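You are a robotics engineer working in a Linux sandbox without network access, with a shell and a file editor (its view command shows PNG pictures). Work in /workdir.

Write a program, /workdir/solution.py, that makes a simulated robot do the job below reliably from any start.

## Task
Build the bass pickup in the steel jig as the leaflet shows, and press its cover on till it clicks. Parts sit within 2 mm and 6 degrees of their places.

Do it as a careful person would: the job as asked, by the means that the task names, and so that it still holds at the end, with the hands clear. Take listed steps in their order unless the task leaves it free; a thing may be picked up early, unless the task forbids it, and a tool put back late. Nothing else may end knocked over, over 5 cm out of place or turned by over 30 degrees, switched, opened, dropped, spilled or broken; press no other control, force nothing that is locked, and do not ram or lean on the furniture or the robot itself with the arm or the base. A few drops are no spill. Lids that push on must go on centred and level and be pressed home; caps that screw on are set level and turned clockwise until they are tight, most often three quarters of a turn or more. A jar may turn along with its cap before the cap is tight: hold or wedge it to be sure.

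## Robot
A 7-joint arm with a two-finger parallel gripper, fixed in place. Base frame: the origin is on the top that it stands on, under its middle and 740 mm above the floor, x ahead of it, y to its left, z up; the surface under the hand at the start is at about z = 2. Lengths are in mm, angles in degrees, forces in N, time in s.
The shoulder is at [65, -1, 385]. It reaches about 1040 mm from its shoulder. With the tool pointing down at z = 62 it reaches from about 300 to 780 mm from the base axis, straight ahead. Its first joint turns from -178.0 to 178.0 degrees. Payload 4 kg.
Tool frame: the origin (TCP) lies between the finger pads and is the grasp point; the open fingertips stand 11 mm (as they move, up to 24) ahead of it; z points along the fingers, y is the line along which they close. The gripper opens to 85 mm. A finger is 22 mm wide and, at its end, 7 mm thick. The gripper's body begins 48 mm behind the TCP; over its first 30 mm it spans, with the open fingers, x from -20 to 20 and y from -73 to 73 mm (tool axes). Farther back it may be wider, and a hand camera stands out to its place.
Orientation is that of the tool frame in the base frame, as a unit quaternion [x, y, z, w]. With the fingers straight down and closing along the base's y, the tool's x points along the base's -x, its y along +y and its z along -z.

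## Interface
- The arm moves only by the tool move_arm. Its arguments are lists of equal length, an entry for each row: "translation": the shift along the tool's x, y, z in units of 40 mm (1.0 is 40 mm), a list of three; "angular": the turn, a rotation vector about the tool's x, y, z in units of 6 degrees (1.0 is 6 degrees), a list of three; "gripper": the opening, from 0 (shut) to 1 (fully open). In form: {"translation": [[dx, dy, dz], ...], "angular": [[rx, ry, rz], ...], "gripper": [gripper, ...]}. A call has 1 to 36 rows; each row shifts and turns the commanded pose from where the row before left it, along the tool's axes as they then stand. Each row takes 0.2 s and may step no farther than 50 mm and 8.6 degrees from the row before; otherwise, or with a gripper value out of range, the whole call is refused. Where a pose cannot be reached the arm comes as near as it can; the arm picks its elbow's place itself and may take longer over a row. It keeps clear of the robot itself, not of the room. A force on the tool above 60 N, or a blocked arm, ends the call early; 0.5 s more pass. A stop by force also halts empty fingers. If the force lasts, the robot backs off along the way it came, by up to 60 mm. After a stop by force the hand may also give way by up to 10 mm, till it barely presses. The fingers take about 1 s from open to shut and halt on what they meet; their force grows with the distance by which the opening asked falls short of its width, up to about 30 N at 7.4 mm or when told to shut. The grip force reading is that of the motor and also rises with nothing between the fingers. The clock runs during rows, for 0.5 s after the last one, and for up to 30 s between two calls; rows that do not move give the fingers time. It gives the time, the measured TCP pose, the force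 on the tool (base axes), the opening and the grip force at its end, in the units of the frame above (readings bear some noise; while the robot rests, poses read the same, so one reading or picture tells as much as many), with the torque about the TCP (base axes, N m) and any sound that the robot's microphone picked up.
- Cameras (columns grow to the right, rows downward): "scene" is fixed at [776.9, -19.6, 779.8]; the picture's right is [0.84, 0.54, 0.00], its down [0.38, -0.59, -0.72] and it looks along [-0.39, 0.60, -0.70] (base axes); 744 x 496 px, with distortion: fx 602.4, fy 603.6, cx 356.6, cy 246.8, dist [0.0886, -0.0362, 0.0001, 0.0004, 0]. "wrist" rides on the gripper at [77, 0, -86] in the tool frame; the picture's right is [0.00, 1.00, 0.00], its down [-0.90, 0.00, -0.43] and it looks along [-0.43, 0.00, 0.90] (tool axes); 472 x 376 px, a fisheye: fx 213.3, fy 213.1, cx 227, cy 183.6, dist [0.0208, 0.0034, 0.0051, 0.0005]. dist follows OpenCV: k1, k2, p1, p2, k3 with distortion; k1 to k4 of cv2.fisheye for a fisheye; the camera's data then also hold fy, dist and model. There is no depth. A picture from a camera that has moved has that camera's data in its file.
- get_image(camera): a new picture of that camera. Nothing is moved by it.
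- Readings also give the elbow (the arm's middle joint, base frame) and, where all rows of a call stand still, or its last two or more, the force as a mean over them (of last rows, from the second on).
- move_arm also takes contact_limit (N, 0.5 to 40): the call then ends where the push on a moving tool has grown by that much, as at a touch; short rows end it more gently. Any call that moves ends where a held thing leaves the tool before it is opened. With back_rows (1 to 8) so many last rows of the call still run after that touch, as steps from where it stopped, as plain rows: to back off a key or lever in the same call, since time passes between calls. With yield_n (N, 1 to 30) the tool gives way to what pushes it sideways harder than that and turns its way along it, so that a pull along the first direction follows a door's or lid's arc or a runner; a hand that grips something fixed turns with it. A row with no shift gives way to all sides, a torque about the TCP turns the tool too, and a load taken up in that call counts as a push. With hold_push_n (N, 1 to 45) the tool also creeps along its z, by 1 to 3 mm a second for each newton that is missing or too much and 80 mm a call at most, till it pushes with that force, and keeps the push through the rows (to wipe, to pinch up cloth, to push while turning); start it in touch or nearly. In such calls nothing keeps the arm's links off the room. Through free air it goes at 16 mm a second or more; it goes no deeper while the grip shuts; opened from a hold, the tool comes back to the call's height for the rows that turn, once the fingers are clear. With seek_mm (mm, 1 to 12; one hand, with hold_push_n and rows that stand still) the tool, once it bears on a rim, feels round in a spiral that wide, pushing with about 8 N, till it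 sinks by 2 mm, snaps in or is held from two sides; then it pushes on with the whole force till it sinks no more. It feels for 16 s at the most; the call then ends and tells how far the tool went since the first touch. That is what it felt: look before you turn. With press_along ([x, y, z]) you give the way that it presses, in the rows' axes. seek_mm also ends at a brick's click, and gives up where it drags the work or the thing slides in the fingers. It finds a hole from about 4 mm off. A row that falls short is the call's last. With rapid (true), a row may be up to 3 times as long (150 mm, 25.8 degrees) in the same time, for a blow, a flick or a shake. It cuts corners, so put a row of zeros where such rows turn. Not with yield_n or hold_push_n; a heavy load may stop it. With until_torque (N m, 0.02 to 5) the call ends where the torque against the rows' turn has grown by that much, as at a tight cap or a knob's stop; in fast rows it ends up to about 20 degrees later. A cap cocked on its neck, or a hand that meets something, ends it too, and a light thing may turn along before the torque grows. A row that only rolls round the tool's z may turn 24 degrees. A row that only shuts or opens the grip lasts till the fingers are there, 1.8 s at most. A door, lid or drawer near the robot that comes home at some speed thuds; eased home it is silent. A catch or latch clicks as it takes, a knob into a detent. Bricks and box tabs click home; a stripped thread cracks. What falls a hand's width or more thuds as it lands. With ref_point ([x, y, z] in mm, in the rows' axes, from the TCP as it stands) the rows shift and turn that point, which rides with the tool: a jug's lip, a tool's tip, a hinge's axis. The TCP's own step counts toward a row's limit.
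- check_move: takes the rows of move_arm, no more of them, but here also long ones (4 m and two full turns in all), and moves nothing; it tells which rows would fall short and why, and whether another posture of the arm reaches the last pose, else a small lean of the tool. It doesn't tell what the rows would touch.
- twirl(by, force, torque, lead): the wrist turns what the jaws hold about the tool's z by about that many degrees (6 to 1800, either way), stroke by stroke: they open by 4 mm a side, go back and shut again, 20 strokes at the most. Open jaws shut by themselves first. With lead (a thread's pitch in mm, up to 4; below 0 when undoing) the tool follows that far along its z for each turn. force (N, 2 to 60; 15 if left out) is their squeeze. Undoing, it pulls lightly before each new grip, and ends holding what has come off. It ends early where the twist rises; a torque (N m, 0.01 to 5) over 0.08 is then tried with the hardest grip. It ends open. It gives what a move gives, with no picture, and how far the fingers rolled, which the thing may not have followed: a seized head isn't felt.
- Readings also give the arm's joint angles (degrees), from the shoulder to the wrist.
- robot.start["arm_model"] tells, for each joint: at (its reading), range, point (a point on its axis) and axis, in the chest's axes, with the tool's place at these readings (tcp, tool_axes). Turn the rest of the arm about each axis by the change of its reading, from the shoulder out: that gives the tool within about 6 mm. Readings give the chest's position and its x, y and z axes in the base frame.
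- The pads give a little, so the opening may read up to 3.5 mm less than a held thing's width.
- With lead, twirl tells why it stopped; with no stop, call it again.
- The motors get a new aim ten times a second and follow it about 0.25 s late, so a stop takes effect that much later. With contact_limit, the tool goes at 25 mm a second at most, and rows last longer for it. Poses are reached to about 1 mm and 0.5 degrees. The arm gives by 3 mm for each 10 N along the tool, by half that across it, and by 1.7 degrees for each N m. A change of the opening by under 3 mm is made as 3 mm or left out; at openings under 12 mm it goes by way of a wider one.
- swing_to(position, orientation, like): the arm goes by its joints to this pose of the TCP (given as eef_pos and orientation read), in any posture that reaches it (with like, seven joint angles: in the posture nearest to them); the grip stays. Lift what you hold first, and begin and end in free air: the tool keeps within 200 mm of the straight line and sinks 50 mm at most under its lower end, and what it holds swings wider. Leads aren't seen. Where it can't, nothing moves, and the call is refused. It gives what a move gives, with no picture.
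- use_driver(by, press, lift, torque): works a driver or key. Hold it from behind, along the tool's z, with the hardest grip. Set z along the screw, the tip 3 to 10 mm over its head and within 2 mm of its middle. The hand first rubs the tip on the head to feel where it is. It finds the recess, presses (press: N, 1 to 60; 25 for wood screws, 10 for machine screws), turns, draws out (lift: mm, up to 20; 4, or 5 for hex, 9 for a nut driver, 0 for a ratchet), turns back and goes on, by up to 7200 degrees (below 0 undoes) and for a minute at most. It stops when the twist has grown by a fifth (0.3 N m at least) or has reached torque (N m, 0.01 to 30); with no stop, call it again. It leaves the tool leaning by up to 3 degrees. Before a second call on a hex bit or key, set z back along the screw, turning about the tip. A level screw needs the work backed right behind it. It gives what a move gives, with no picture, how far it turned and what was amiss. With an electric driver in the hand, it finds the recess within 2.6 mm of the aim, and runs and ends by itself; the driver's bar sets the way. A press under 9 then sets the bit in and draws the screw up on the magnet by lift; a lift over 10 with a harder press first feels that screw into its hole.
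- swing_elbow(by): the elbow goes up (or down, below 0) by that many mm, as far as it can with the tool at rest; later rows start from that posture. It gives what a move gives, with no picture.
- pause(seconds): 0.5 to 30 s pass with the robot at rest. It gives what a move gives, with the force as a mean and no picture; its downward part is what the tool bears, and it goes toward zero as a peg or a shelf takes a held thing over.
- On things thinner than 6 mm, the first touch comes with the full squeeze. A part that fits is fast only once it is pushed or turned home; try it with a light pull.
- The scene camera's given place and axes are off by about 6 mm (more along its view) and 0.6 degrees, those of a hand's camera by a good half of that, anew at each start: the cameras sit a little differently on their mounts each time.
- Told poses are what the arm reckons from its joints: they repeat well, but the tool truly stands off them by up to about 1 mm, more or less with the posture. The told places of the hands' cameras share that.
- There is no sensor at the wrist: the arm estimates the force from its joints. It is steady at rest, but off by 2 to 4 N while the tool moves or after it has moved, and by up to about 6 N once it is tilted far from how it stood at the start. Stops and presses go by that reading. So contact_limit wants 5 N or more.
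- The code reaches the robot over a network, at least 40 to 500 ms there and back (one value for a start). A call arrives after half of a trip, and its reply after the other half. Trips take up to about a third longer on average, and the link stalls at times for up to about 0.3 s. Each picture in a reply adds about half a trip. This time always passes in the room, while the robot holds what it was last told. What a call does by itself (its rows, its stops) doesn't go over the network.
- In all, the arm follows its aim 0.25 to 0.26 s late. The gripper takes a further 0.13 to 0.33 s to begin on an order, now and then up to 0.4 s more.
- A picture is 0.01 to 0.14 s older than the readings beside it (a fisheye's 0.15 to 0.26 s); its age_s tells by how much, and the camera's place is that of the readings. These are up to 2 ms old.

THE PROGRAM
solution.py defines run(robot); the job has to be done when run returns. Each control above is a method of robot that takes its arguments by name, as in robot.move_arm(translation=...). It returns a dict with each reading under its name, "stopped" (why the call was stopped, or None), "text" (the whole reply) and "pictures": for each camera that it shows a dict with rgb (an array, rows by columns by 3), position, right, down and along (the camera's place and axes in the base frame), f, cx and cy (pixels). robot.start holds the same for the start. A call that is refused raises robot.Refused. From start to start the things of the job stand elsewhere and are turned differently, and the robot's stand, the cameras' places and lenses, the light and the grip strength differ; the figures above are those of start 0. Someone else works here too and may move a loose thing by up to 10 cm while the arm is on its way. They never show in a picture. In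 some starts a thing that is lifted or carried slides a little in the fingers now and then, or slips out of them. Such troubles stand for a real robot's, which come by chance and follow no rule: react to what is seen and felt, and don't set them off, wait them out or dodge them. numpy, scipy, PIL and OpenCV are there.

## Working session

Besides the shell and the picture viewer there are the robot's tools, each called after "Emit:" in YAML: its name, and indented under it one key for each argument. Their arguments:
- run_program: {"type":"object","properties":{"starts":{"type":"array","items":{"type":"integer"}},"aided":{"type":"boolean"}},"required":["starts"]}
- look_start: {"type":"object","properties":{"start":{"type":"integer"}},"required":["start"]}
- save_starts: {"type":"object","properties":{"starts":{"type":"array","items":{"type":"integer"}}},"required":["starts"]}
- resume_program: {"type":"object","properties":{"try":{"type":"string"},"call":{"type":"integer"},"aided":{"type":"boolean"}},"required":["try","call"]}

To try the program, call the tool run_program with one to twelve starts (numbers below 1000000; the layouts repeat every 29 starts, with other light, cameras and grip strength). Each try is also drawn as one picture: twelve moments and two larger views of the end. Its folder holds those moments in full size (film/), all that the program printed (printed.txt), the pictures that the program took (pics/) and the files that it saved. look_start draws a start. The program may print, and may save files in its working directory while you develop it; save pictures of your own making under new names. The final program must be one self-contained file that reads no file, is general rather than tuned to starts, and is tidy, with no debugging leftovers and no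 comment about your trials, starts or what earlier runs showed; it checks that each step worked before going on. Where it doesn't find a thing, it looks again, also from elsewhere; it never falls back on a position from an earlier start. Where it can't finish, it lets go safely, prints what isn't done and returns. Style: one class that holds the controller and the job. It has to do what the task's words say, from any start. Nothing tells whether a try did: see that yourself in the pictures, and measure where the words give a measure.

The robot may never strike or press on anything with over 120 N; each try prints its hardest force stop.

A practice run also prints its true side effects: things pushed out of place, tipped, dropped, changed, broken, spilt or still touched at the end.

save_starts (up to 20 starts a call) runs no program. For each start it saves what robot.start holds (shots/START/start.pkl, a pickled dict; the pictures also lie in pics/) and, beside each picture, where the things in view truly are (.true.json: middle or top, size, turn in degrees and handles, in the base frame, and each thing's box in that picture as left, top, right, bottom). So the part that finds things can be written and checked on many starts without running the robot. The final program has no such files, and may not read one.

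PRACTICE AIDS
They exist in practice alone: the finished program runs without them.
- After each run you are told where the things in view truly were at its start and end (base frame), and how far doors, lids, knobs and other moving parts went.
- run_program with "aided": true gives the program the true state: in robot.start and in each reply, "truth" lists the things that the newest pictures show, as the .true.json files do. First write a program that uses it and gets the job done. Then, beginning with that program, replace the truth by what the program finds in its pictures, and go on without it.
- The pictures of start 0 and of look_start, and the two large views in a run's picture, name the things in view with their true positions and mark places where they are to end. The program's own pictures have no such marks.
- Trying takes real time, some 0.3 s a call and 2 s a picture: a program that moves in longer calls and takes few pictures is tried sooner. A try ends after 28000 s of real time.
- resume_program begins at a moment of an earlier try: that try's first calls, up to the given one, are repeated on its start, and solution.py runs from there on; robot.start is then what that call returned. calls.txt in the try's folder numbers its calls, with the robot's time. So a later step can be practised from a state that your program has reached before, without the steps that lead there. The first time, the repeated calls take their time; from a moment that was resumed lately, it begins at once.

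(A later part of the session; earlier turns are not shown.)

```bash
cd /workdir; cat > dev/ex.py <<'EOF'
import numpy as np, time, pickle, os, sys
from scipy.spatial.transform import Rotation as Rot
def down(yaw,lean=0):
    return Rot.from_euler('z',yaw,degrees=True)*Rot.from_quat([0,1,0,0])*Rot.from_euler('y',-lean,degrees=True)
CAM=np.array([77,0,-86.])
class C:
    def __init__(s,robot):
        s.r=robot; s.last=robot.start; s.g=1.0; s.shots=[]
        s.sync()
        m=robot.start['arm_model']; P=np.array(m['point']); ch=np.array(robot.start['chest position'])
        s.sh=np.array([P[0][0],P[0][1],P[1][2]])+ch
        s.L=[np.linalg.norm(P[3]-P[1]),np.linalg.norm(P[5]-P[3]),np.linalg.norm(np.array(m['tcp'])-P[5])]
    def sync(s):
        s.p=np.array(s.last['eef_pos']); s.R=Rot.from_quat(s.last['orientation'])
    def ik(s,p,R):
        M=R.as_matrix(); w=np.array(p)-s.L[2]*M[:,2]-s.sh
        az=np.arctan2(w[1],w[0]); r=np.hypot(w[0],w[1]); d=np.linalg.norm(w); a,b=s.L[:2]
        c=(d*d-a*a-b*b)/(2*a*b)
        if abs(c)>1: return None
        q4=np.arccos(c); q2=np.arctan2(r,w[2])-np.arctan2(b*np.sin(q4),a+b*np.cos(q4))
        F=Rot.from_euler('ZY',[az,q2+q4]).as_matrix()
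        e=Rot.from_matrix(F.T@M).as_euler('ZYZ')
        q=np.degrees([az,q2,0,q4,-e[0],e[1],-(e[2]+np.pi)])
        return (q+180)%360-180
    def rep(s,tag,p,R):
        l=s.last
        extra=[x for x in l['text'].split('\n') if not x.split(':')[0] in ('clock','eef_pos','orientation','wrist_force','moment','grip_width','grasp_force','joint angles','elbow','chest position','chest axes',"joints allow a turn about the tool's z of")]
        print(tag,np.round(p,1),'err',(np.array(l['eef_pos'])-p).round(2),(R.inv()*Rot.from_quat(l['orientation'])).as_rotvec(degrees=True).round(2),l['stopped'],l['clock'],l['wrist_force'],l['grip_width'],l['joint angles'] if tag=='swing' else '',extra)
    def swing(s,p,R):
        q=s.ik(p,R)
        if q is None or abs(q[6])>170: print('no ik',p,q); return False
        try: s.last=s.r.swing_to(position=list(map(float,p)),orientation=R.as_quat().tolist(),like=q.tolist())
        except s.r.Refused as e: print('refused',e); return False
        s.p=np.array(p,float); s.R=R
        print('like',q.round(1)); s.rep('swing',s.p,R); return True
    def go(s,p,R=None,g=None,step=35,hold=0,quiet=False,**kw):
        p=np.array(p,float)
        if R is None: R=s.R
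        if g is not None: s.g=g
        rv=(s.R.inv()*R).as_rotvec(degrees=True)
        n=int(max(1,np.ceil(np.linalg.norm(p-s.p)/step),np.ceil(np.linalg.norm(rv)/8)))
        T=[];A=[];Rc=s.R
        for i in range(n):
            T.append((Rc.inv().apply((p-s.p)/n)/40).tolist());A.append((rv/n/6).tolist())
            Rc=Rc*Rot.from_rotvec(rv/n,degrees=True)
        T+=[[0,0,0]]*hold;A+=[[0,0,0]]*hold
        s.last=s.r.move_arm(translation=T,angular=A,gripper=[s.g]*len(T),**kw)
        s.p=p;s.R=R
        if not quiet: s.rep('go',p,R)
        if s.last['stopped'] or 'out of reach' in s.last['text']: s.sync(); return False
        return True
    def shot(s,tag,cam='wrist'):
        r=s.r.get_image(camera=cam)
        s.shots.append((tag,r['pictures'][cam],s.last,r.get('truth')))
        return r
    def save(s): pickle.dump(s.shots,open('shots.pkl','wb'))
EOF
cat > solution.py <<'EOF'
import sys; sys.path.insert(0,'/workdir/dev')
from ex import *
def run(robot):
    c=C(robot)
    print(c.L,c.sh,c.ik(c.p,c.R),c.last['joint angles'])
    things={t['name']:t for t in robot.start['truth']}
    c.swing([330,430,200],down(0))
    for d in ([0.2,0,0],[0.2,0,0],[0.2,0,0],[-0.2,0,0],[-0.2,0,0],[0,0.3,0],[0,0.3,0],[0,-0.3,0],[0,0,0.3],[0,0,-0.3],[0,0,0]):
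        c.go(c.p+d)
    for name in ['pickup jig','base plate','bar magnet','wound coil','bass pickup cover']:
        ce=np.array(things[name]['centre'])
        for yaw in (20,-70,-160,-250):
            for lean,back in ((0,30),(25,30)):
                R=down(yaw,lean)
                cam=R.apply(CAM)
                fw=down(yaw).apply([-1,0,0])
                p=ce*[1,1,0]-fw*back-cam*[1,1,0]+[0,0,56]
                if np.hypot(p[0]-60,p[1])>720: continue
                if lean==0:
                    c.go(c.p*[1,1,0]+[0,0,110],quiet=True)
                    if not c.swing(p+[0,0,50],R): break
                c.go(p,R,hold=1); c.shot(name)
    c.save()
EOF
```

```text
(no output)
```

Emit:
run_program:
  starts: [0]
  aided: true

```text
start 0: the program ran to its end; ended at 254 s after 126 calls; force stops 0; side effects: none; picture: runs/006_start0/film.png
truly, at the start (base frame, mm): pickup jig middle [365.0, 486.0, 23.0], turned 146.0 degrees; bar magnet middle [245.0, 315.0, 21.0], turned 90.0 degrees; base plate middle [233.0, 480.0, 24.0], turned 90.0 degrees; wound coil middle [436.0, 701.0, 16.0], turned 17.0 degrees; wound coil middle [323.0, 625.0, 17.0], turned 89.0 degrees; pole piece middle [305.0, 340.0, 20.0], turned 25.0 degrees; pole piece middle [182.0, 336.0, 12.0], turned 28.0 degrees; pole piece middle [334.0, 381.0, 20.0], turned -100.0 degrees; pole piece middle [455.0, 323.0, 12.0], turned -50.0 degrees; pole piece middle [232.0, 389.0, 20.0], turned 140.0 degrees; pole piece middle [206.0, 226.0, 7.0], turned -178.0 degrees; pole piece middle [176.0, 522.0, 12.0], turned 165.0 degrees; pole piece middle [454.0, 251.0, 12.0], turned 80.0 degrees; bass pickup cover middle [175.0, 644.0, 15.0], turned -57.0 degrees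; blue job board middle [315.0, 480.0, 10.0], turned 90.0 degrees; leaflet middle [-132.0, 584.0, 133.0], turned 109.0 degrees
truly, at the end (base frame, mm): pickup jig middle [365.0, 486.0, 23.0], turned 146.0 degrees; bar magnet middle [245.0, 315.0, 21.0], turned 90.0 degrees; base plate middle [233.0, 480.0, 24.0], turned 90.0 degrees; wound coil middle [436.0, 701.0, 16.0], turned 17.0 degrees; wound coil middle [323.0, 625.0, 17.0], turned 89.0 degrees; pole piece middle [305.0, 340.0, 20.0], turned 25.0 degrees; pole piece middle [182.0, 336.0, 12.0], turned 28.0 degrees; pole piece middle [334.0, 381.0, 20.0], turned -100.0 degrees; pole piece middle [455.0, 323.0, 12.0], turned -50.0 degrees; pole piece middle [232.0, 389.0, 20.0], turned 140.0 degrees; pole piece middle [206.0, 226.0, 7.0], turned -178.0 degrees; pole piece middle [176.0, 522.0, 12.0], turned 165.0 degrees; pole piece middle [454.0, 251.0, 12.0], turned 80.0 degrees; bass pickup cover middle [125.0, 673.0, 10.0], turned -59.0 degrees; maple caddy middle [315.0, 858.0, 13.0], turned 90.0 degrees; blue job board middle [315.0, 480.0, 10.0], turned 90.0 degrees
2 [64.9, 62.7, 1.6, 58.3, -1.8, 58.9, 46.7] []
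go [339.1 580.8  56. ] err [ 0.83 -0.03  0.1 ] [-0.03  0.16  0.05] None 181.7 [0.6, -1.1, -0.1] 85.2  []
go [349.  553.5  56. ] err [-0.24  0.44 -0.4 ] [-0.05  0.1   0.16] None 184.0 [0.8, 0.2, -0.9] 85.2  []
like [ 70.3  63.2   0.   57.1  -0.   59.6 -50.3]
swing [278.8 608.9 106. ] err [-0.33  0.17  0.3 ] [ 0.13 -0.09  0.08] None 191.2 [0.6, -1.4, -0.7] 85.2 [70.1, 63.2, 0.1, 57.1, -0.2, 59.7, -50.0] []
go [278.8 608.9  56. ] err [-0.03 -0.13  0.1 ] [ 0.13 -0.09  0.08] None 192.6 [1.1, -0.7, 1.4] 85.2  []
go [251.5 599.   56. ] err [-0.06 -0.06  0.4 ] [-0.25 -0.02  0.13] None 194.9 [1.7, -2.4, -1.8] 85.2  []
like [  69.8   75.6    0.    27.9    0.    76.4 -139.8]
swing [306.9 669.2 106. ] err [-0.23 -0.47  0.  ] [ 0.07  0.09 -0.36] None 202.4 [1.5, -1.9, -0.4] 85.2 [70.0, 75.5, 1.7, 28.2, -1.6, 76.3, -139.0] []
go [306.9 669.2  56. ] err [-0.03 -0.37 -0.6 ] [ 0.07  0.09 -0.36] None 203.8 [-0.1, -1.0, 0.7] 85.2  []
like [ 76.5  68.2   0.   45.3   0.   66.5 123.5]
swing [219.2 660.1 106. ] err [ 0.33  0.13 -0.4 ] [-0.04  0.23  0.3 ] None 219.7 [1.5, 0.9, 0.1] 85.2 [76.6, 68.3, 1.1, 45.0, -1.3, 66.8, 124.0] []
go [219.2 660.1  56. ] err [-0.27  0.13  0.  ] [-0.04  0.23 -0.15] None 221.1 [0.7, -0.1, -0.5] 85.2  []
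go [246.5 670.   56. ] err [-0.74  0.66  0.4 ] [-0.16  0.22  0.22] None 223.4 [1.4, -2.4, 0.5] 85.2  []
like [77.7 59.   0.  67.3  0.  53.7 32.3]
swing [191.1 599.8 106. ] err [-0.17  0.27  0.2 ] [ 0.09 -0.07 -0.11] None 229.9 [1.5, -1.7, -1.6] 85.2 [78.3, 59.0, 1.7, 67.3, -1.9, 53.8, 33.8] []
go [191.1 599.8  56. ] err [-0.07 -0.23 -0.2 ] [ 0.09 -0.07 -0.2 ] None 231.3 [-0.8, -1.8, 0.4] 85.2  []
go [201.  572.5  56. ] err [-0.34  0.04  0.4 ] [-0.17  0.   -0.07] None 233.6 [0.2, -0.7, -0.6] 85.2  []
like [ 83.6  61.2   0.   62.    0.   56.8 -63.6]
swing [130.8 627.9 106. ] err [0.27 0.47 0.3 ] [-0.07 -0.25 -0.15] None 240.9 [0.6, -1.7, -0.6] 85.2 [83.9, 61.3, 1.2, 61.6, -1.4, 57.3, -62.3] []
go [130.8 627.9  56. ] err [ 0.27 -0.23  0.2 ] [-0.07 -0.25 -0.15] None 242.3 [0.6, -0.3, -1.0] 85.2  []
go [103.5 618.   56. ] err [ 0.34 -0.16  0.  ] [-0.19  0.11 -0.  ] None 244.6 [0.9, -0.9, 0.4] 85.2  []
like [  81.8   71.3    0.    38.     0.    70.6 -151.8]
swing [158.9 688.2 106. ] err [-0.13 -0.27 -0.2 ] [-0.09  0.07  0.05] None 252.2 [0.6, -1.5, -0.7] 85.2 [82.1, 71.4, 1.3, 37.9, -1.3, 70.9, -151.3] []
go [158.9 688.2  56. ] err [-0.13 -0.37 -0.8 ] [-0.09  0.07  0.05] None 253.6 [1.9, -0.7, -1.9] 85.2  []
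```

```bash
cd /workdir; head -32 runs/006_start0/printed.txt | cut -c1-170; python3 -c "
import pickle
S=pickle.load(open('runs/006_start0/shots.pkl','rb'))
for i,(t,p,l,tr) in enumerate(S):
    print(i,t,l['clock'],[ (x['centre'],x['yaw']) for x in tr if x['name']=='bass pickup cover'],end=' | ')
import cv2,numpy as np
def sheet(ids,f,z=2):
    ims=[cv2.resize(S[i][1]['rgb'][0:300,50:410,::-1],None,fx=z,fy=z,interpolation=cv2.INTER_CUBIC) for i in ids]
    cv2.imwrite(f,np.vstack([np.hstack(ims[i:i+2]) for i in range(0,len(ids),2)]))
sheet([1,3,9,11,25,27],'tmp/a.png')
"
```

```text
[np.float64(420.81627820225776), np.float64(314.4204032819753), np.float64(309.5002584813137)] [ 6.02e+01 -1.00e-01  3.85e+02] [ 8.07397364e+01  1.66982870e+01  0.0000000
 -1.99833432e-02  6.65067642e+01  9.91536202e+01] [75.6, 17.0, -6.6, 96.4, 2.1, 66.7, 97.2]
like [ 57.9  39.2   0.   90.6   0.   50.2 122.1]
swing [330. 430. 200.] err [ 0.2  0.1 -0.6] [-0.11  0.11  0.  ] None 2.2 [-1.1, -0.9, 0.7] 85.2 [56.2, 39.4, -2.3, 90.4, 1.7, 50.3, 121.0] []
go [330.2 430.  200. ] err [-0.3  0.1 -0.3] [-0.11  0.11  0.  ] None 3.3 [-1.1, -0.9, 0.5] 85.2  []
go [330.4 430.  200. ] err [-0.6  0.1 -0.4] [0.   0.11 0.  ] None 4.3 [-1.1, -0.9, 0.5] 85.2  []
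go [330.6 430.  200. ] err [-0.7  0.1 -0.3] [0.   0.11 0.  ] None 5.3 [-1.1, -0.9, 0.5] 85.2  []
go [330.4 430.  200. ] err [-0.6  0.1 -0.3] [0.   0.11 0.  ] None 6.3 [-1.1, -0.8, 0.5] 85.2  []
go [330.2 430.  200. ] err [-0.3  0.1 -0.3] [0.   0.11 0.  ] None 7.3 [-1.1, -0.8, 0.5] 85.2  []
go [330.2 430.3 200. ] err [-0.3 -0.2 -0.3] [0.   0.11 0.  ] None 8.3 [-1.1, -0.9, 0.5] 85.2  []
go [330.2 430.6 200. ] err [-0.3 -0.5 -0.3] [0.   0.11 0.  ] None 9.4 [-1.1, -0.9, 0.5] 85.2  []
go [330.2 430.3 200. ] err [-0.3 -0.2 -0.3] [0.   0.11 0.  ] None 10.4 [-1.1, -0.9, 0.5] 85.2  []
go [330.2 430.3 200.3] err [-0.3 -0.2 -0.7] [0.   0.11 0.  ] None 11.4 [-1.1, -0.9, 0.5] 85.2  []
go [330.2 430.3 200. ] err [-0.3 -0.2 -0.3] [0.   0.11 0.  ] None 12.4 [-1.2, -0.9, 0.5] 85.2  []
go [330.2 430.3 200. ] err [-0.3 -0.2 -0.3] [0.   0.11 0.  ] None 13.5 [-1.1, -0.9, 0.5] 85.2  ['mean force: [-1.12, -0.91, 0.52]']
like [ 55.2  58.7   0.   68.    0.   53.3 144.8]
swing [409.2 502.1 106. ] err [ 0.33 -0.27 -0.4 ] [-0.02  0.11 -0.04] None 17.0 [-1.1, -1.7, -1.4] 85.2 [53.7, 58.9, -2.8, 67.8, 3.0, 53.4, 143.1] []
go [409.2 502.1  56. ] err [-0.07 -0.07 -0.4 ] [ 0.02 -0.11 -0.04] None 18.4 [0.8, -1.2, -0.6] 85.2  []
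go [436.5 512.   56. ] err [0.26 0.06 0.2 ] [ 0.12 -0.08  0.16] None 20.7 [0.9, -1.5, 0.5] 85.2  []
like [54.  51.9  0.  85.   0.  43.2 56. ]
swing [381.1 441.8 106. ] err [-0.07  0.17 -0.3 ] [ 0.03 -0.16 -0.11] None 27.0 [0.0, 0.3, -0.8] 85.2 [54.0, 51.9, 0.1, 84.8, 0.1, 43.3, 56.1] []
go [381.1 441.8  56. ] err [-0.47 -0.03 -0.4 ] [ 0.03 -0.16 -0.11] None 28.4 [1.3, -2.1, 0.8] 85.2  []
go [391.  414.5  56. ] err [0.06 0.04 0.2 ] [-0.05  0.1   0.16] None 30.7 [0.5, -1.3, -1.1] 85.2  []
like [ 61.   51.1   0.   87.    0.   41.9 -41. ]
swing [320.8 469.9 106. ] err [0.37 0.47 0.5 ] [-0.09 -0.13  0.08] None 37.7 [0.8, -2.0, -1.4] 85.2 [61.0, 51.1, 0.4, 86.7, -0.4, 42.3, -40.6] []
go [320.8 469.9  56. ] err [-0.23 -0.33 -0.1 ] [-0.23 -0.04  0.08] None 39.1 [1.1, 0.3, 1.0] 85.2  []
go [293.5 460.   56. ] err [0.14 0.04 0.6 ] [-0.04 -0.11 -0.05] None 41.4 [1.3, -0.2, -0.8] 85.2  []
like [  61.4   57.8    0.    70.2    0.    52.  -131.4]
swing [348.9 530.2 106. ] err [-0.13  0.13 -0.1 ] [-0.23 -0.12  0.21] None 49.0 [1.0, -1.9, -1.7] 85.2 [61.9, 57.8, 1.5, 70.1, -1.8, 52.2, -130.2] []
go [348.9 530.2  56. ] err [-0.53  0.13 -0.3 ] [0.07 0.09 0.05] None 50.5 [0.7, -1.8, -1.1] 85.2  []
go [339.  557.5  56. ] err [ 0.14  0.06 -0.5 ] [-0.18 -0.15 -0.24] None 52.7 [-2.0, -1.5, -1.3] 85.2  []
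like [ 66.4  51.4   0.   86.    0.   42.5 133.6]
0 pickup jig 18.4 [([175.0, 644.0, 15.0], -57.0)] | 1 pickup jig 20.7 [([175.0, 644.0, 15.0], -57.0)] | 2 pickup jig 28.4 [([175.0, 644.0, 15.0], -57.0)] | 3 pickup jig 30.7 [([175.0, 644.0, 15.0], -57.0)] | 4 pickup jig 39.1 [([175.0, 644.0, 15.0], -57.0)] | 5 pickup jig 41.4 [([175.0, 644.0, 15.0], -57.0)] | 6 pickup jig 50.5 [([175.0, 644.0, 15.0], -57.0)] | 7 pickup jig 52.7 [([175.0, 644.0, 15.0], -57.0)] | 8 base plate 69.1 [([175.0, 644.0, 15.0], -57.0)] | 9 base plate 71.4 [([175.0, 644.0, 15.0], -57.0)] | 10 base plate 79.1 [([175.0, 644.0, 15.0], -57.0)] | 11 base plate 81.4 [([175.0, 644.0, 15.0], -57.0)] | 12 base plate 89.9 [([175.0, 644.0, 15.0], -57.0)] | 13 base plate 92.2 [([175.0, 644.0, 15.0], -57.0)] | 14 base plate 101.3 [([175.0, 644.0, 15.0], -57.0)] | 15 base plate 103.6 [([175.0, 644.0, 15.0], -57.0)] | 16 bar magnet 121.2 [([175.0, 644.0, 15.0], -57.0)] | 17 bar magnet 123.5 [([175.0, 644.0, 15.0], -57.0)] | 18 bar magnet 131.6 [([175.0, 644.0, 15.0], -57.0)] | 19 bar magnet 133.9 [([175.0, 644.0, 15.0], -57.0)] | 20 bar magnet 142.3 [([175.0, 644.0, 15.0], -57.0)] | 21 bar magnet 144.6 [([175.0, 644.0, 15.0], -57.0)] | 22 bar magnet 153.7 [([175.0, 644.0, 15.0], -57.0)] | 23 bar magnet 155.9 [([175.0, 644.0, 15.0], -57.0)] | 24 wound coil 173.0 [([175.0, 644.0, 15.0], -57.0)] | 25 wound coil 181.7 [([175.0, 644.0, 15.0], -57.0)] | 26 wound coil 184.0 [([175.0, 644.0, 15.0], -57.0)] | 27 wound coil 192.6 [([175.0, 644.0, 15.0], -57.0)] | 28 wound coil 194.9 [([125.0, 673.0, 10.0], -59.0)] | 29 wound coil 203.8 [([125.0, 673.0, 10.0], -59.0)] | 30 bass pickup cover 221.1 [([125.0, 673.0, 10.0], -59.0)] | 31 bass pickup cover 223.4 [([125.0, 673.0, 10.0], -59.0)] | 32 bass pickup cover 231.3 [([125.0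, 673.0, 10.0], -59.0)] | 33 bass pickup cover 233.6 [([125.0, 673.0, 10.0], -59.0)] | 34 bass pickup cover 242.3 [([125.0, 673.0, 10.0], -59.0)] | 35 bass pickup cover 244.6 [([125.0, 673.0, 10.0], -59.0)] | 36 bass pickup cover 253.6 [([125.0, 673.0, 10.0], -59.0)] | 
```

View /workdir/tmp/a.png

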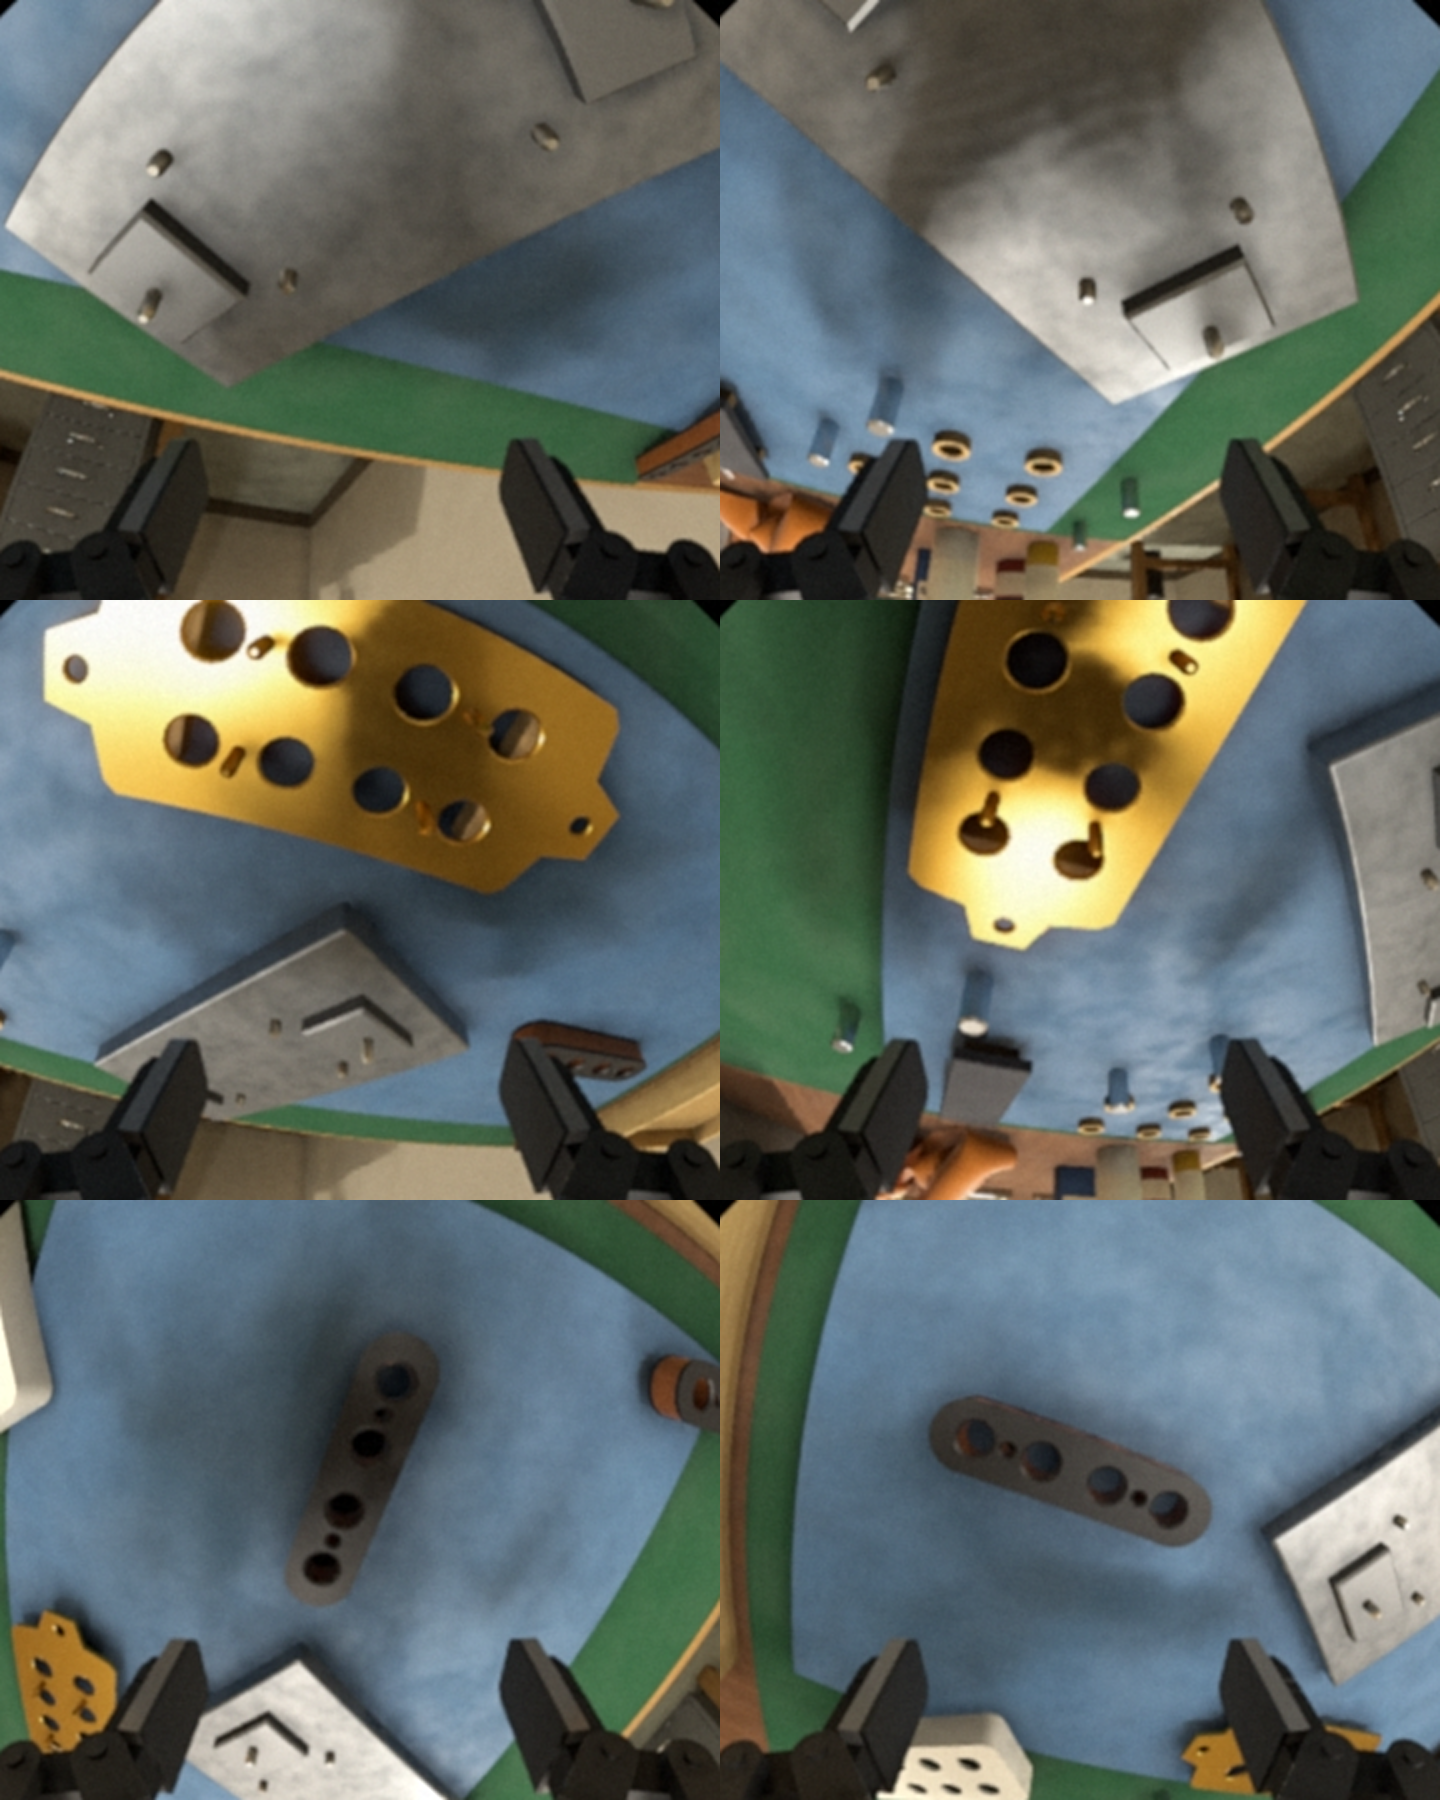

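```bash
cd /workdir
cat > dev/v0.py <<'EOF'
import numpy as np, cv2, pickle
from scipy.spatial.transform import Rotation as Rot
def proj(p,P,cal=None):
    R=np.array([p['right'],p['down'],p['along']]).T; t=np.array(p['position'])
    u,_,vt=np.linalg.svd(R); R=u@vt
    if cal is not None:
        t=t+R@cal[:3]; R=R@Rot.from_rotvec(cal[3:]).as_matrix()
    q=(P-t)@R
    if p['model']=='fisheye':
        r=np.hypot(q[...,0],q[...,1])+1e-9; th=np.arctan2(r,q[...,2]); k=p['dist']; t2=th*th
        s=th*(1+t2*(k[0]+t2*(k[1]+t2*(k[2]+t2*k[3]))))/r
        return np.stack([p['cx']+p['f']*s*q[...,0],p['cy']+p['fy']*s*q[...,1]],-1)
    x=q[...,0]/q[...,2];y=q[...,1]/q[...,2];k=p['dist'];r2=x*x+y*y
    d=1+r2*(k[0]+r2*(k[1]+r2*k[4]))
    return np.stack([p['cx']+p['f']*(x*d+2*k[2]*x*y+k[3]*(r2+2*x*x)),p['cy']+p['fy']*(y*d+k[2]*(r2+2*y*y)+2*k[3]*x*y)],-1)
def rect(p,c,R,w,h,res,cal=None,grid=10):
    xs=(np.arange(int(w*res))+.5)/res-w/2; ys=h/2-(np.arange(int(h*res))+.5)/res
    X,Y=np.meshgrid(xs,ys); P=np.array(c)+np.stack([X,Y,0*X],-1)@R.T
    uv=proj(p,P,cal).astype(np.float32)
    im=cv2.remap(np.ascontiguousarray(p['rgb'][...,::-1]),uv[...,0],uv[...,1],cv2.INTER_CUBIC)
    if grid:
        for x in np.arange(-(w//2//grid)*grid,w/2,grid):
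            for y in np.arange(-(h//2//grid)*grid,h/2,grid):
                cv2.circle(im,(int((x+w/2)*res),int((h/2-y)*res)),1,(0,0,255) if x and y else (0,255,0),-1)
    return im
def rz(a): return Rot.from_euler('z',a,degrees=True).as_matrix()
EOF
python3 -c "
import sys; sys.path.insert(0,'dev')
from v0 import *
S=pickle.load(open('runs/006_start0/shots.pkl','rb'))
a=[rect(S[i][1],[365,486,22],rz(146),160,90,4.4) for i in (0,2,4,6)]
b=[rect(S[i][1],[233,480,20.5],rz(90),160,70,4.4) for i in (8,10,12,14)]
c=[rect(S[i][1],[323,625,23],rz(89),100,40,7.04) for i in (24,25,27,29)]
cv2.imwrite('tmp/a.png',np.vstack([np.hstack(x[i:i+2]) for x in (a,b,c) for i in (0,2)]))
"
```

```text
(no output)
```

View /workdir/tmp/a.png

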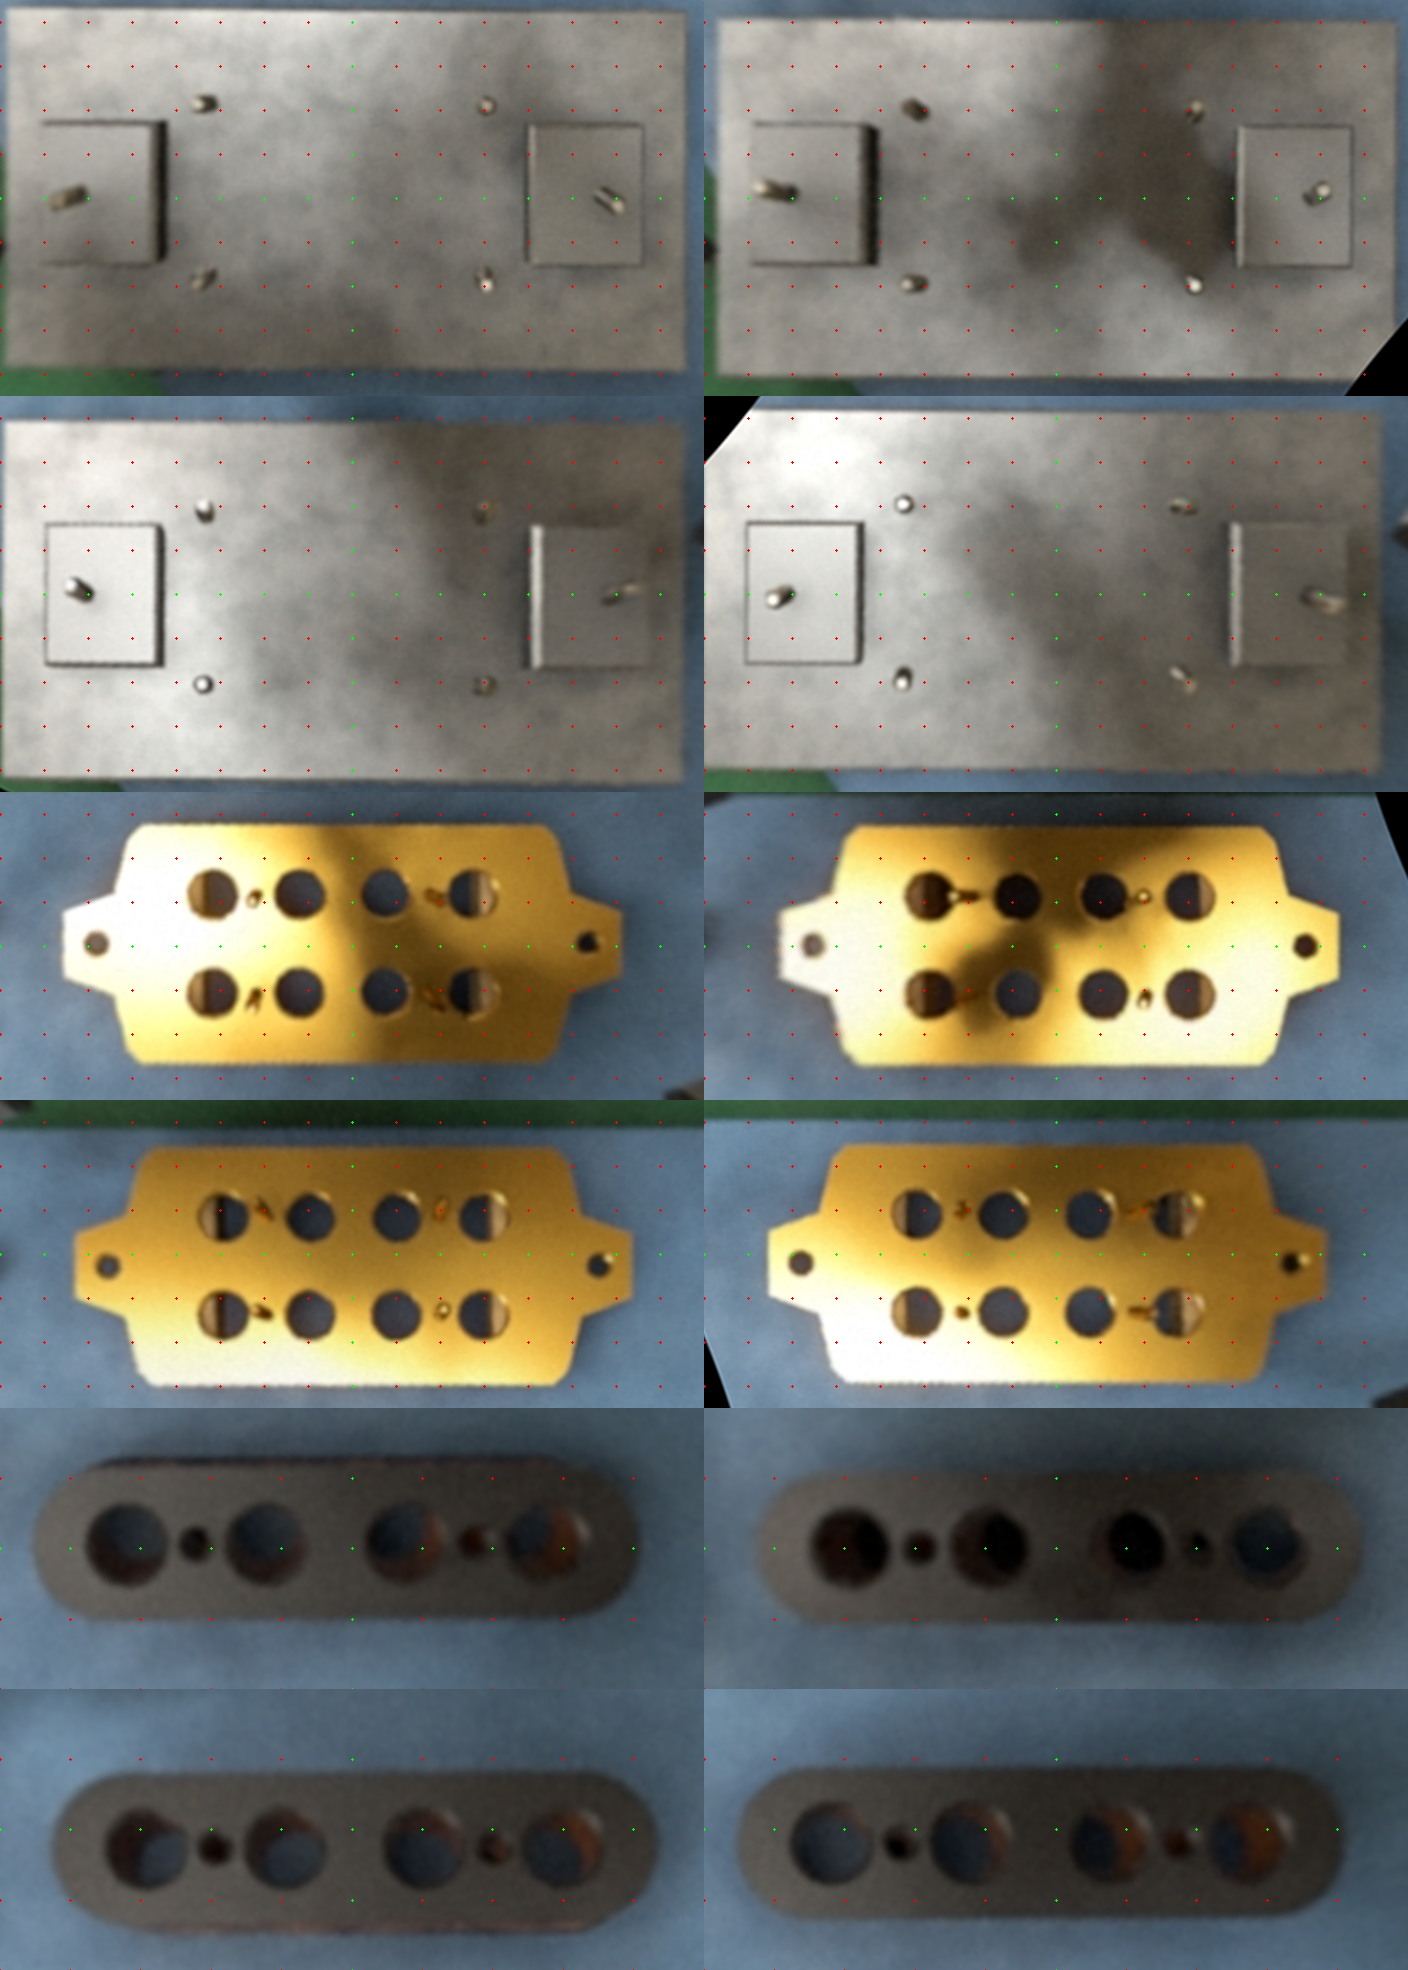

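```bash
cd /workdir; cat > dev/shape.py <<'EOF'
import sys; sys.path.insert(0,'/workdir/dev')
from v0 import *
from scipy.optimize import least_squares
def poly(pts,ns):
    pts=np.array(pts,float); P=[];N=[]
    for a,b,n in zip(pts,np.roll(pts,-1,0),ns):
        t=(np.arange(n)+.5)/max(n,1); t=0.08+0.84*t; d=(b-a)/np.linalg.norm(b-a)
        P.append(a+t[:,None]*(b-a)); N.append(np.tile([d[1],-d[0]],(n,1)))
    return np.vstack(P),np.vstack(N)
def circ(x,y,r,n,sg=-1):
    a=(np.arange(n)+.5)/n*2*np.pi; N=np.c_[np.cos(a),np.sin(a)]
    return [x,y]+r*N,sg*N
def rr(hx,hy,r,nx,ny,na):
    P=[];N=[]
    for k,(sx,sy) in enumerate([(1,1),(-1,1),(-1,-1),(1,-1)]):
        a=(k+(np.arange(na)+.5)/max(na,1))*np.pi/2; n=np.c_[np.cos(a),np.sin(a)]
        P.append([sx*(hx-r),sy*(hy-r)]+r*n);N.append(n)
    for s in (1,-1):
        t=np.linspace(-1,1,nx)*.94; P.append(np.c_[t*(hx-r),0*t+s*hy]);N.append(np.tile([0,s],(nx,1)))
        t=np.linspace(-1,1,ny)*.9; P.append(np.c_[0*t+s*hx,t*(hy-r)]);N.append(np.tile([s,0],(ny,1)))
    return np.vstack(P),np.vstack(N)
def pack(L):
    return (np.vstack([np.c_[l[0][0],np.full(len(l[0][0]),l[1])] for l in L]),np.vstack([np.c_[l[0][1],np.zeros(len(l[0][0]))] for l in L]),
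      np.concatenate([np.full(len(l[0][0]),l[1]-l[2]) for l in L]),np.concatenate([np.full(len(l[0][0]),l[3]) for l in L]))
def sh(l,d): return l[0]+d,l[1]
def jig(s):
    L=[(rr(s['hx'],s['hy'],0,50,26,0),0,-s['t'],0)]
    for g in (1,-1): L.append((sh(rr((s['p1']-s['p0'])/2,s['py'],0,8,10,0),[g*(s['p1']+s['p0'])/2,0]),s['ph'],0,0))
    return pack(L)
def plate(s):
    q=[(s['ex'],s['ey']),(s['nx'],s['ny']),(s['ax'],s['ay']),(s['bx'],s['hy'])]
    o=q+[(-x,y) for x,y in q[::-1]]; o=o+[(-x,-y) for x,y in o]
    L=[(poly(o,[6,6,3,36,3,6,6,8]*2),0,-s['t'],0)]
    for x in (-1.5,-.5,.5,1.5):
        for y in (1,-1): L.append((circ(x*s['px'],y*s['py'],s['r'],20),0,-s['t'],1))
    for g in (1,-1): L.append((circ(g*s['e'],0,s['er'],12),0,-s['t'],1))
    return pack(L)
def coil(s):
    L=[(rr(s['hx'],s['hy'],s['hy'],28,0,7),0,-s['t'],0)]
    for x in (-1.5,-.5,.5,1.5): L.append((circ(x*s['px'],0,s['r'],20),0,-13,1))
    for g in (1,-1): L.append((circ(g*s['e'],0,s['er'],10),0,-13,1))
    return pack(L)
def cover(s):
    L=[(rr(s['hx'],s['hy'],s['cr'],30,14,4),0,-s['t'],0)]
    for x in (-1.5,-.5,.5,1.5):
        for y in (1,-1): L.append((circ(x*s['px'],y*s['py'],s['r'],20),0,-2,1))
    return pack(L)
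def magnet(s): return pack([(rr(s['hx'],s['hy'],0,30,14,0),0,-s['t'],0)])
PARTS={'jig':(jig,dict(hx=75,hy=40,t=12,p0=40,p1=64,py=15,ph=6),[365,486,22,146],range(0,8)),
'plate':(plate,dict(ex=61,ey=7,nx=50,ny=11,ax=47,ay=23,bx=44,hy=26,t=2.5,px=19,py=11,r=5.5,e=54,er=2.8),[233,480,20.5,90],range(8,16)),
'magnet':(magnet,dict(hx=38,hy=16,t=6),[245,315,24,90],range(16,24)),
'coil':(coil,dict(hx=41.5,hy=10.5,t=13,px=19,r=5.5,e=19,er=2.3),[323,625,23,89],range(24,30)),
'cover':(cover,dict(hx=45,hy=24,cr=5,t=16,px=19,py=11,r=5.5),[125,673,18,-59],range(30,37))}
S=pickle.load(open('/workdir/runs/006_start0/shots.pkl','rb'))
names=list(PARTS); x0=[0,0,0,0,0,0]; idx={}
for n in names:
    f,s,p,ids=PARTS[n]; idx[n]=len(x0); x0+=[*p[:3],0,0,np.radians(p[3])]+list(s.values())
iv=len(x0); x0+=[0]*(3*len(S)); x=np.array(x0,float)
def world(x,n):
    f,s,p,ids=PARTS[n]; i=idx[n]; P,N,H,K=f(dict(zip(s,x[i+6:i+6+len(s)])))
    R=Rot.from_euler('xyz',x[i+3:i+6]).as_matrix()
    return P@R.T+x[i:i+3],N@R.T,H[:,None]*R[:,2],K,R[:,2]
def measure(x,L):
    obs=[]
    for n in names:
        P,N,H,K,up=world(x,n)
        for v in PARTS[n][3]:
            p=S[v][1]; im=p['rgb'].astype(np.float32); off=x[iv+3*v:iv+3*v+3]
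            uv=proj(p,P+off,x[:6]); t=proj(p,P+off+np.cross(up,N)*.1,x[:6])-uv; t/=np.linalg.norm(t,axis=1)[:,None]
            nn=np.c_[t[:,1],-t[:,0]]; nn*=np.sign(((proj(p,P+off+N*.1,x[:6])-uv)*nn).sum(1))[:,None]
            ub=proj(p,P+off-H,x[:6]); w=((ub-uv)*nn).sum(1)
            for fr,sel,wt in ((0,w<=0,1),(.5,(w>0)&(w<1.2),.5),(0,w>3,.6),(1,(w>3)&(K==0),.4)):
                u=uv+(ub-uv)*fr; sel=sel&(u[:,0]>8)&(u[:,0]<464)&(u[:,1]>8)&(u[:,1]<215)&(np.hypot(u[:,0]-227,u[:,1]-184)<230)
                i=np.where(sel)[0]
                if not len(i): continue
                s=np.arange(-L-1,L+1.01,.25)
                prof=0
                for k in (-1,0,1):
                    g=(u[i,None]+s[None,:,None]*nn[i,None]+k*t[i,None]).astype(np.float32)
                    prof=prof+cv2.remap(im,g[...,0],g[...,1],cv2.INTER_CUBIC)/3
                d=np.linalg.norm(prof[:,6:]-prof[:,:-6],axis=2); ss=s[3:-3]
                pk=(d[:,1:-1]>=d[:,2:])&(d[:,1:-1]>d[:,:-2]); sc=np.where(pk,d[:,1:-1]*np.exp(-(ss[1:-1]/L)**2),0)
                j=sc.argmax(1)+1; r=np.arange(len(i)); a,b,c=d[r,j-1],d[r,j],d[r,j+1]
                e=ss[j]+.25*.5*(a-c)/np.minimum(a-2*b+c,-1e-6); ok=(sc.max(1)>7)
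                obs.append((n,v,i[ok],fr,(u[i]+e[:,None]*nn[i])[ok],nn[i][ok],wt*np.minimum(1,b[ok]/25)))
    return obs
def res(x,obs,sv):
    W={n:world(x,n) for n in names}; out=[]
    for n,v,i,fr,u,nn,wt in obs:
        P,N,H,K,up=W[n]; out.append(((proj(S[v][1],P[i]-fr*H[i]+x[iv+3*v:iv+3*v+3],x[:6])-u)*nn).sum(1)*wt)
    return np.concatenate(out+[x[iv:]/sv])
if __name__=='__main__':
    x[:3]=[0,0,0]
    for it,(L,free) in enumerate([(12,0),(10,0),(8,0),(5,0),(4,0),(3,1),(2.5,1),(2,1),(2,1)]):
        obs=measure(x,L); m=np.zeros(len(x),bool); m[:6]=1
        for n in names:
            m[idx[n]:idx[n]+6]=1
            if free: m[idx[n]:idx[n]+6+len(PARTS[n][1])]=1
        if free: m[iv:]=1
        def f(y):
            z=x.copy(); z[m]=y; return res(z,obs,.3)
        for k in range(2):
            r=f(x[m]); J=np.array([(f(x[m]+1e-4*e)-r)/1e-4 for e in np.eye(m.sum())]).T if k==0 else J
            for k2 in range(3):
                w=1/(1+((r if k2==0 else r+J@dx)/(L/8))**2); w[-(len(x)-iv):]=1
                dx=-np.linalg.solve(J.T@(J*w[:,None])+1e-3*np.eye(m.sum()),J.T@(w*r))
            x[m]+=dx
        print(L,len(r),np.median(abs(r)).round(3),x[:3].round(2),np.degrees(x[3:6]).round(2),flush=True)
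    for n in names:
        i=idx[n]; print(n,x[i:i+3].round(2),np.degrees(x[i+3:i+6]).round(2),{k:round(float(v),2) for k,v in zip(PARTS[n][1],x[i+6:])})
    print(x[iv:].reshape(-1,3).round(2).tolist())
    pickle.dump(x,open('/workdir/tmp/shape.pkl','wb'))
EOF
time python3 dev/shape.py
```

```text
12 6277 0.627 [0.26 0.36 5.61] [ 0.08  0.14 -0.09]
10 6107 0.388 [0.07 0.51 6.13] [ 0.16  0.23 -0.1 ]
8 6175 0.376 [0.08 0.6  6.11] [ 0.18  0.23 -0.1 ]
5 6150 0.342 [0.07 0.71 6.07] [ 0.19  0.23 -0.09]
4 6136 0.33 [0.07 0.75 6.06] [ 0.19  0.23 -0.08]
3 6108 0.152 [0.03 0.05 6.28] [-0.    0.24 -0.06]
2.5 6082 0.14 [0.   0.06 6.28] [-0.    0.25 -0.05]
2 6055 0.138 [-0.    0.04  6.24] [-0.01  0.26 -0.06]
2 6031 0.137 [ 0.01 -0.02  6.22] [-0.03  0.25 -0.06]
jig [366.26 484.79  20.88] [-1.6000e-01 -4.0000e-02  1.4584e+02] {'hx': 74.1, 'hy': 39.02, 't': 12.0, 'p0': 38.72, 'p1': 62.93, 'py': 14.19, 'ph': 5.3}
plate [234.06 479.25  18.53] [-1.100e-01  6.000e-02  9.015e+01] {'ex': 61.45, 'ey': 7.13, 'nx': 50.4, 'ny': 11.18, 'ax': 47.3, 'ay': 23.21, 'bx': 44.29, 'hy': 26.26, 't': 3.04, 'px': 19.15, 'py': 10.86, 'r': 5.55, 'e': 54.21, 'er': 2.62}
magnet [245.93 314.11  21.63] [-0.   -0.2  90.14] {'hx': 38.43, 'hy': 16.18, 't': 12.04}
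coil [323.89 623.99  21.54] [ 0.54 -0.32 89.38] {'hx': 41.71, 'hy': 10.48, 't': 13.34, 'px': 19.13, 'r': 5.58, 'e': 19.02, 'er': 2.24}
cover [125.58 672.55  17.08] [ 6.000e-02  3.000e-02 -5.896e+01] {'hx': 45.01, 'hy': 24.49, 'cr': 6.59, 't': 15.77, 'px': 19.06, 'py': 10.83, 'r': 4.96}
[[0.2, -0.08, -0.01], [-0.09, 0.18, 0.11], [-0.0, -0.08, -0.17], [-0.21, -0.04, -0.11], [0.05, 0.06, 0.14], [0.08, 0.15, 0.09], [-0.03, 0.08, -0.06], [-0.0, -0.26, 0.02], [0.02, -0.14, 0.05], [-0.22, 0.16, 0.08], [0.03, 0.04, 0.12], [0.1, -0.08, 0.13], [0.1, -0.05, -0.1], [-0.12, -0.04, -0.02], [-0.07, 0.29, -0.03], [0.15, -0.17, -0.23], [-0.01, -0.02, 0.04], [-0.0, 0.21, 0.04], [-0.07, -0.11, -0.04], [-0.03, -0.05, 0.0], [0.13, 0.13, 0.04], [-0.08, -0.21, 0.01], [-0.06, 0.1, 0.06], [0.14, -0.06, -0.16], [-0.18, -0.08, -0.02], [-0.04, -0.03, 0.0], [-0.02, -0.2, 0.06], [0.22, 0.18, -0.12], [0.16, 0.01, 0.11], [-0.15, 0.12, -0.04], [0.03, 0.04, 0.18], [0.09, -0.05, -0.05], [0.13, 0.1, -0.07], [-0.0, 0.03, -0.0], [0.14, -0.05, -0.06], [-0.36, -0.04, -0.11], [-0.02, -0.04, 0.1]]
real	0m7.909s
user	0m8.958s
sys	0m0.148s
```

```bash
cd /workdir; cat > solution.py <<'EOF'
import sys; sys.path.insert(0,'/workdir/dev')
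from ex import *
def run(robot):
    c=C(robot)
    sc=robot.start['pictures']['scene']
    c.swing([330,430,250],down(-100))
    # leaflet
    for y in (340,460,560):
        c.swing([190,y,170],down(-175,-50)) if y==340 else c.go([190,y,170]); c.shot('leaflet')
    c.swing([330,330,300],down(-100))
    mid=sc['position']+sc['along']*430
    for a in (0,90):
        z=sc['down']; x=np.cos(np.radians(a))*sc['right']+np.sin(np.radians(a))*sc['along']
        R=Rot.from_matrix(np.array([x,np.cross(z,x),z]).T)
        if not c.swing(mid+z*90,R):
            R=R*Rot.from_euler('z',180,degrees=True); c.swing(mid+z*90,R)
        for g in ((1,0) if a==0 else (1,.6,.3,0)):
            c.go(c.p,g=g,hold=8); c.shot('hand','scene')
    c.swing([330,430,200],down(-100))
    c.go([320,520,60],g=1)
    for g in (85,70,56,40,26,14,0):
        c.go([320,520,60],g=g/85,hold=8); c.shot('fingers')
    c.go([310,520,50],g=1)
    for g in (85,56,26,0):
        c.go([310,520,45],g=g/85,hold=8)
        tip=11+13*(1-(g/85)**2)
        c.go([310,520,10+tip+4]); c.go([310,520,10+tip-6],step=.5,contact_limit=5); c.go(c.p,hold=3)
        for k in range(5): c.go(c.p+[0,0,.7],hold=2)
    c.go([310,520,120],g=1)
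    for yaw,d in ((0,-45),(180,45)):
        R=down(yaw,20); p=np.array([446+d,643,0])-R.apply(CAM)*[1,1,0]+[0,0,58]
        if yaw==180: R=down(-150,25); p=np.array([446+30,643+10,0])-R.apply(CAM)*[1,1,0]+[0,0,58]
        c.swing(p+[0,0,60],R); c.go(p,hold=1); c.shot('coil'); c.go(p+[0,0,60])
    c.save()
EOF
```

```text
(no output)
```

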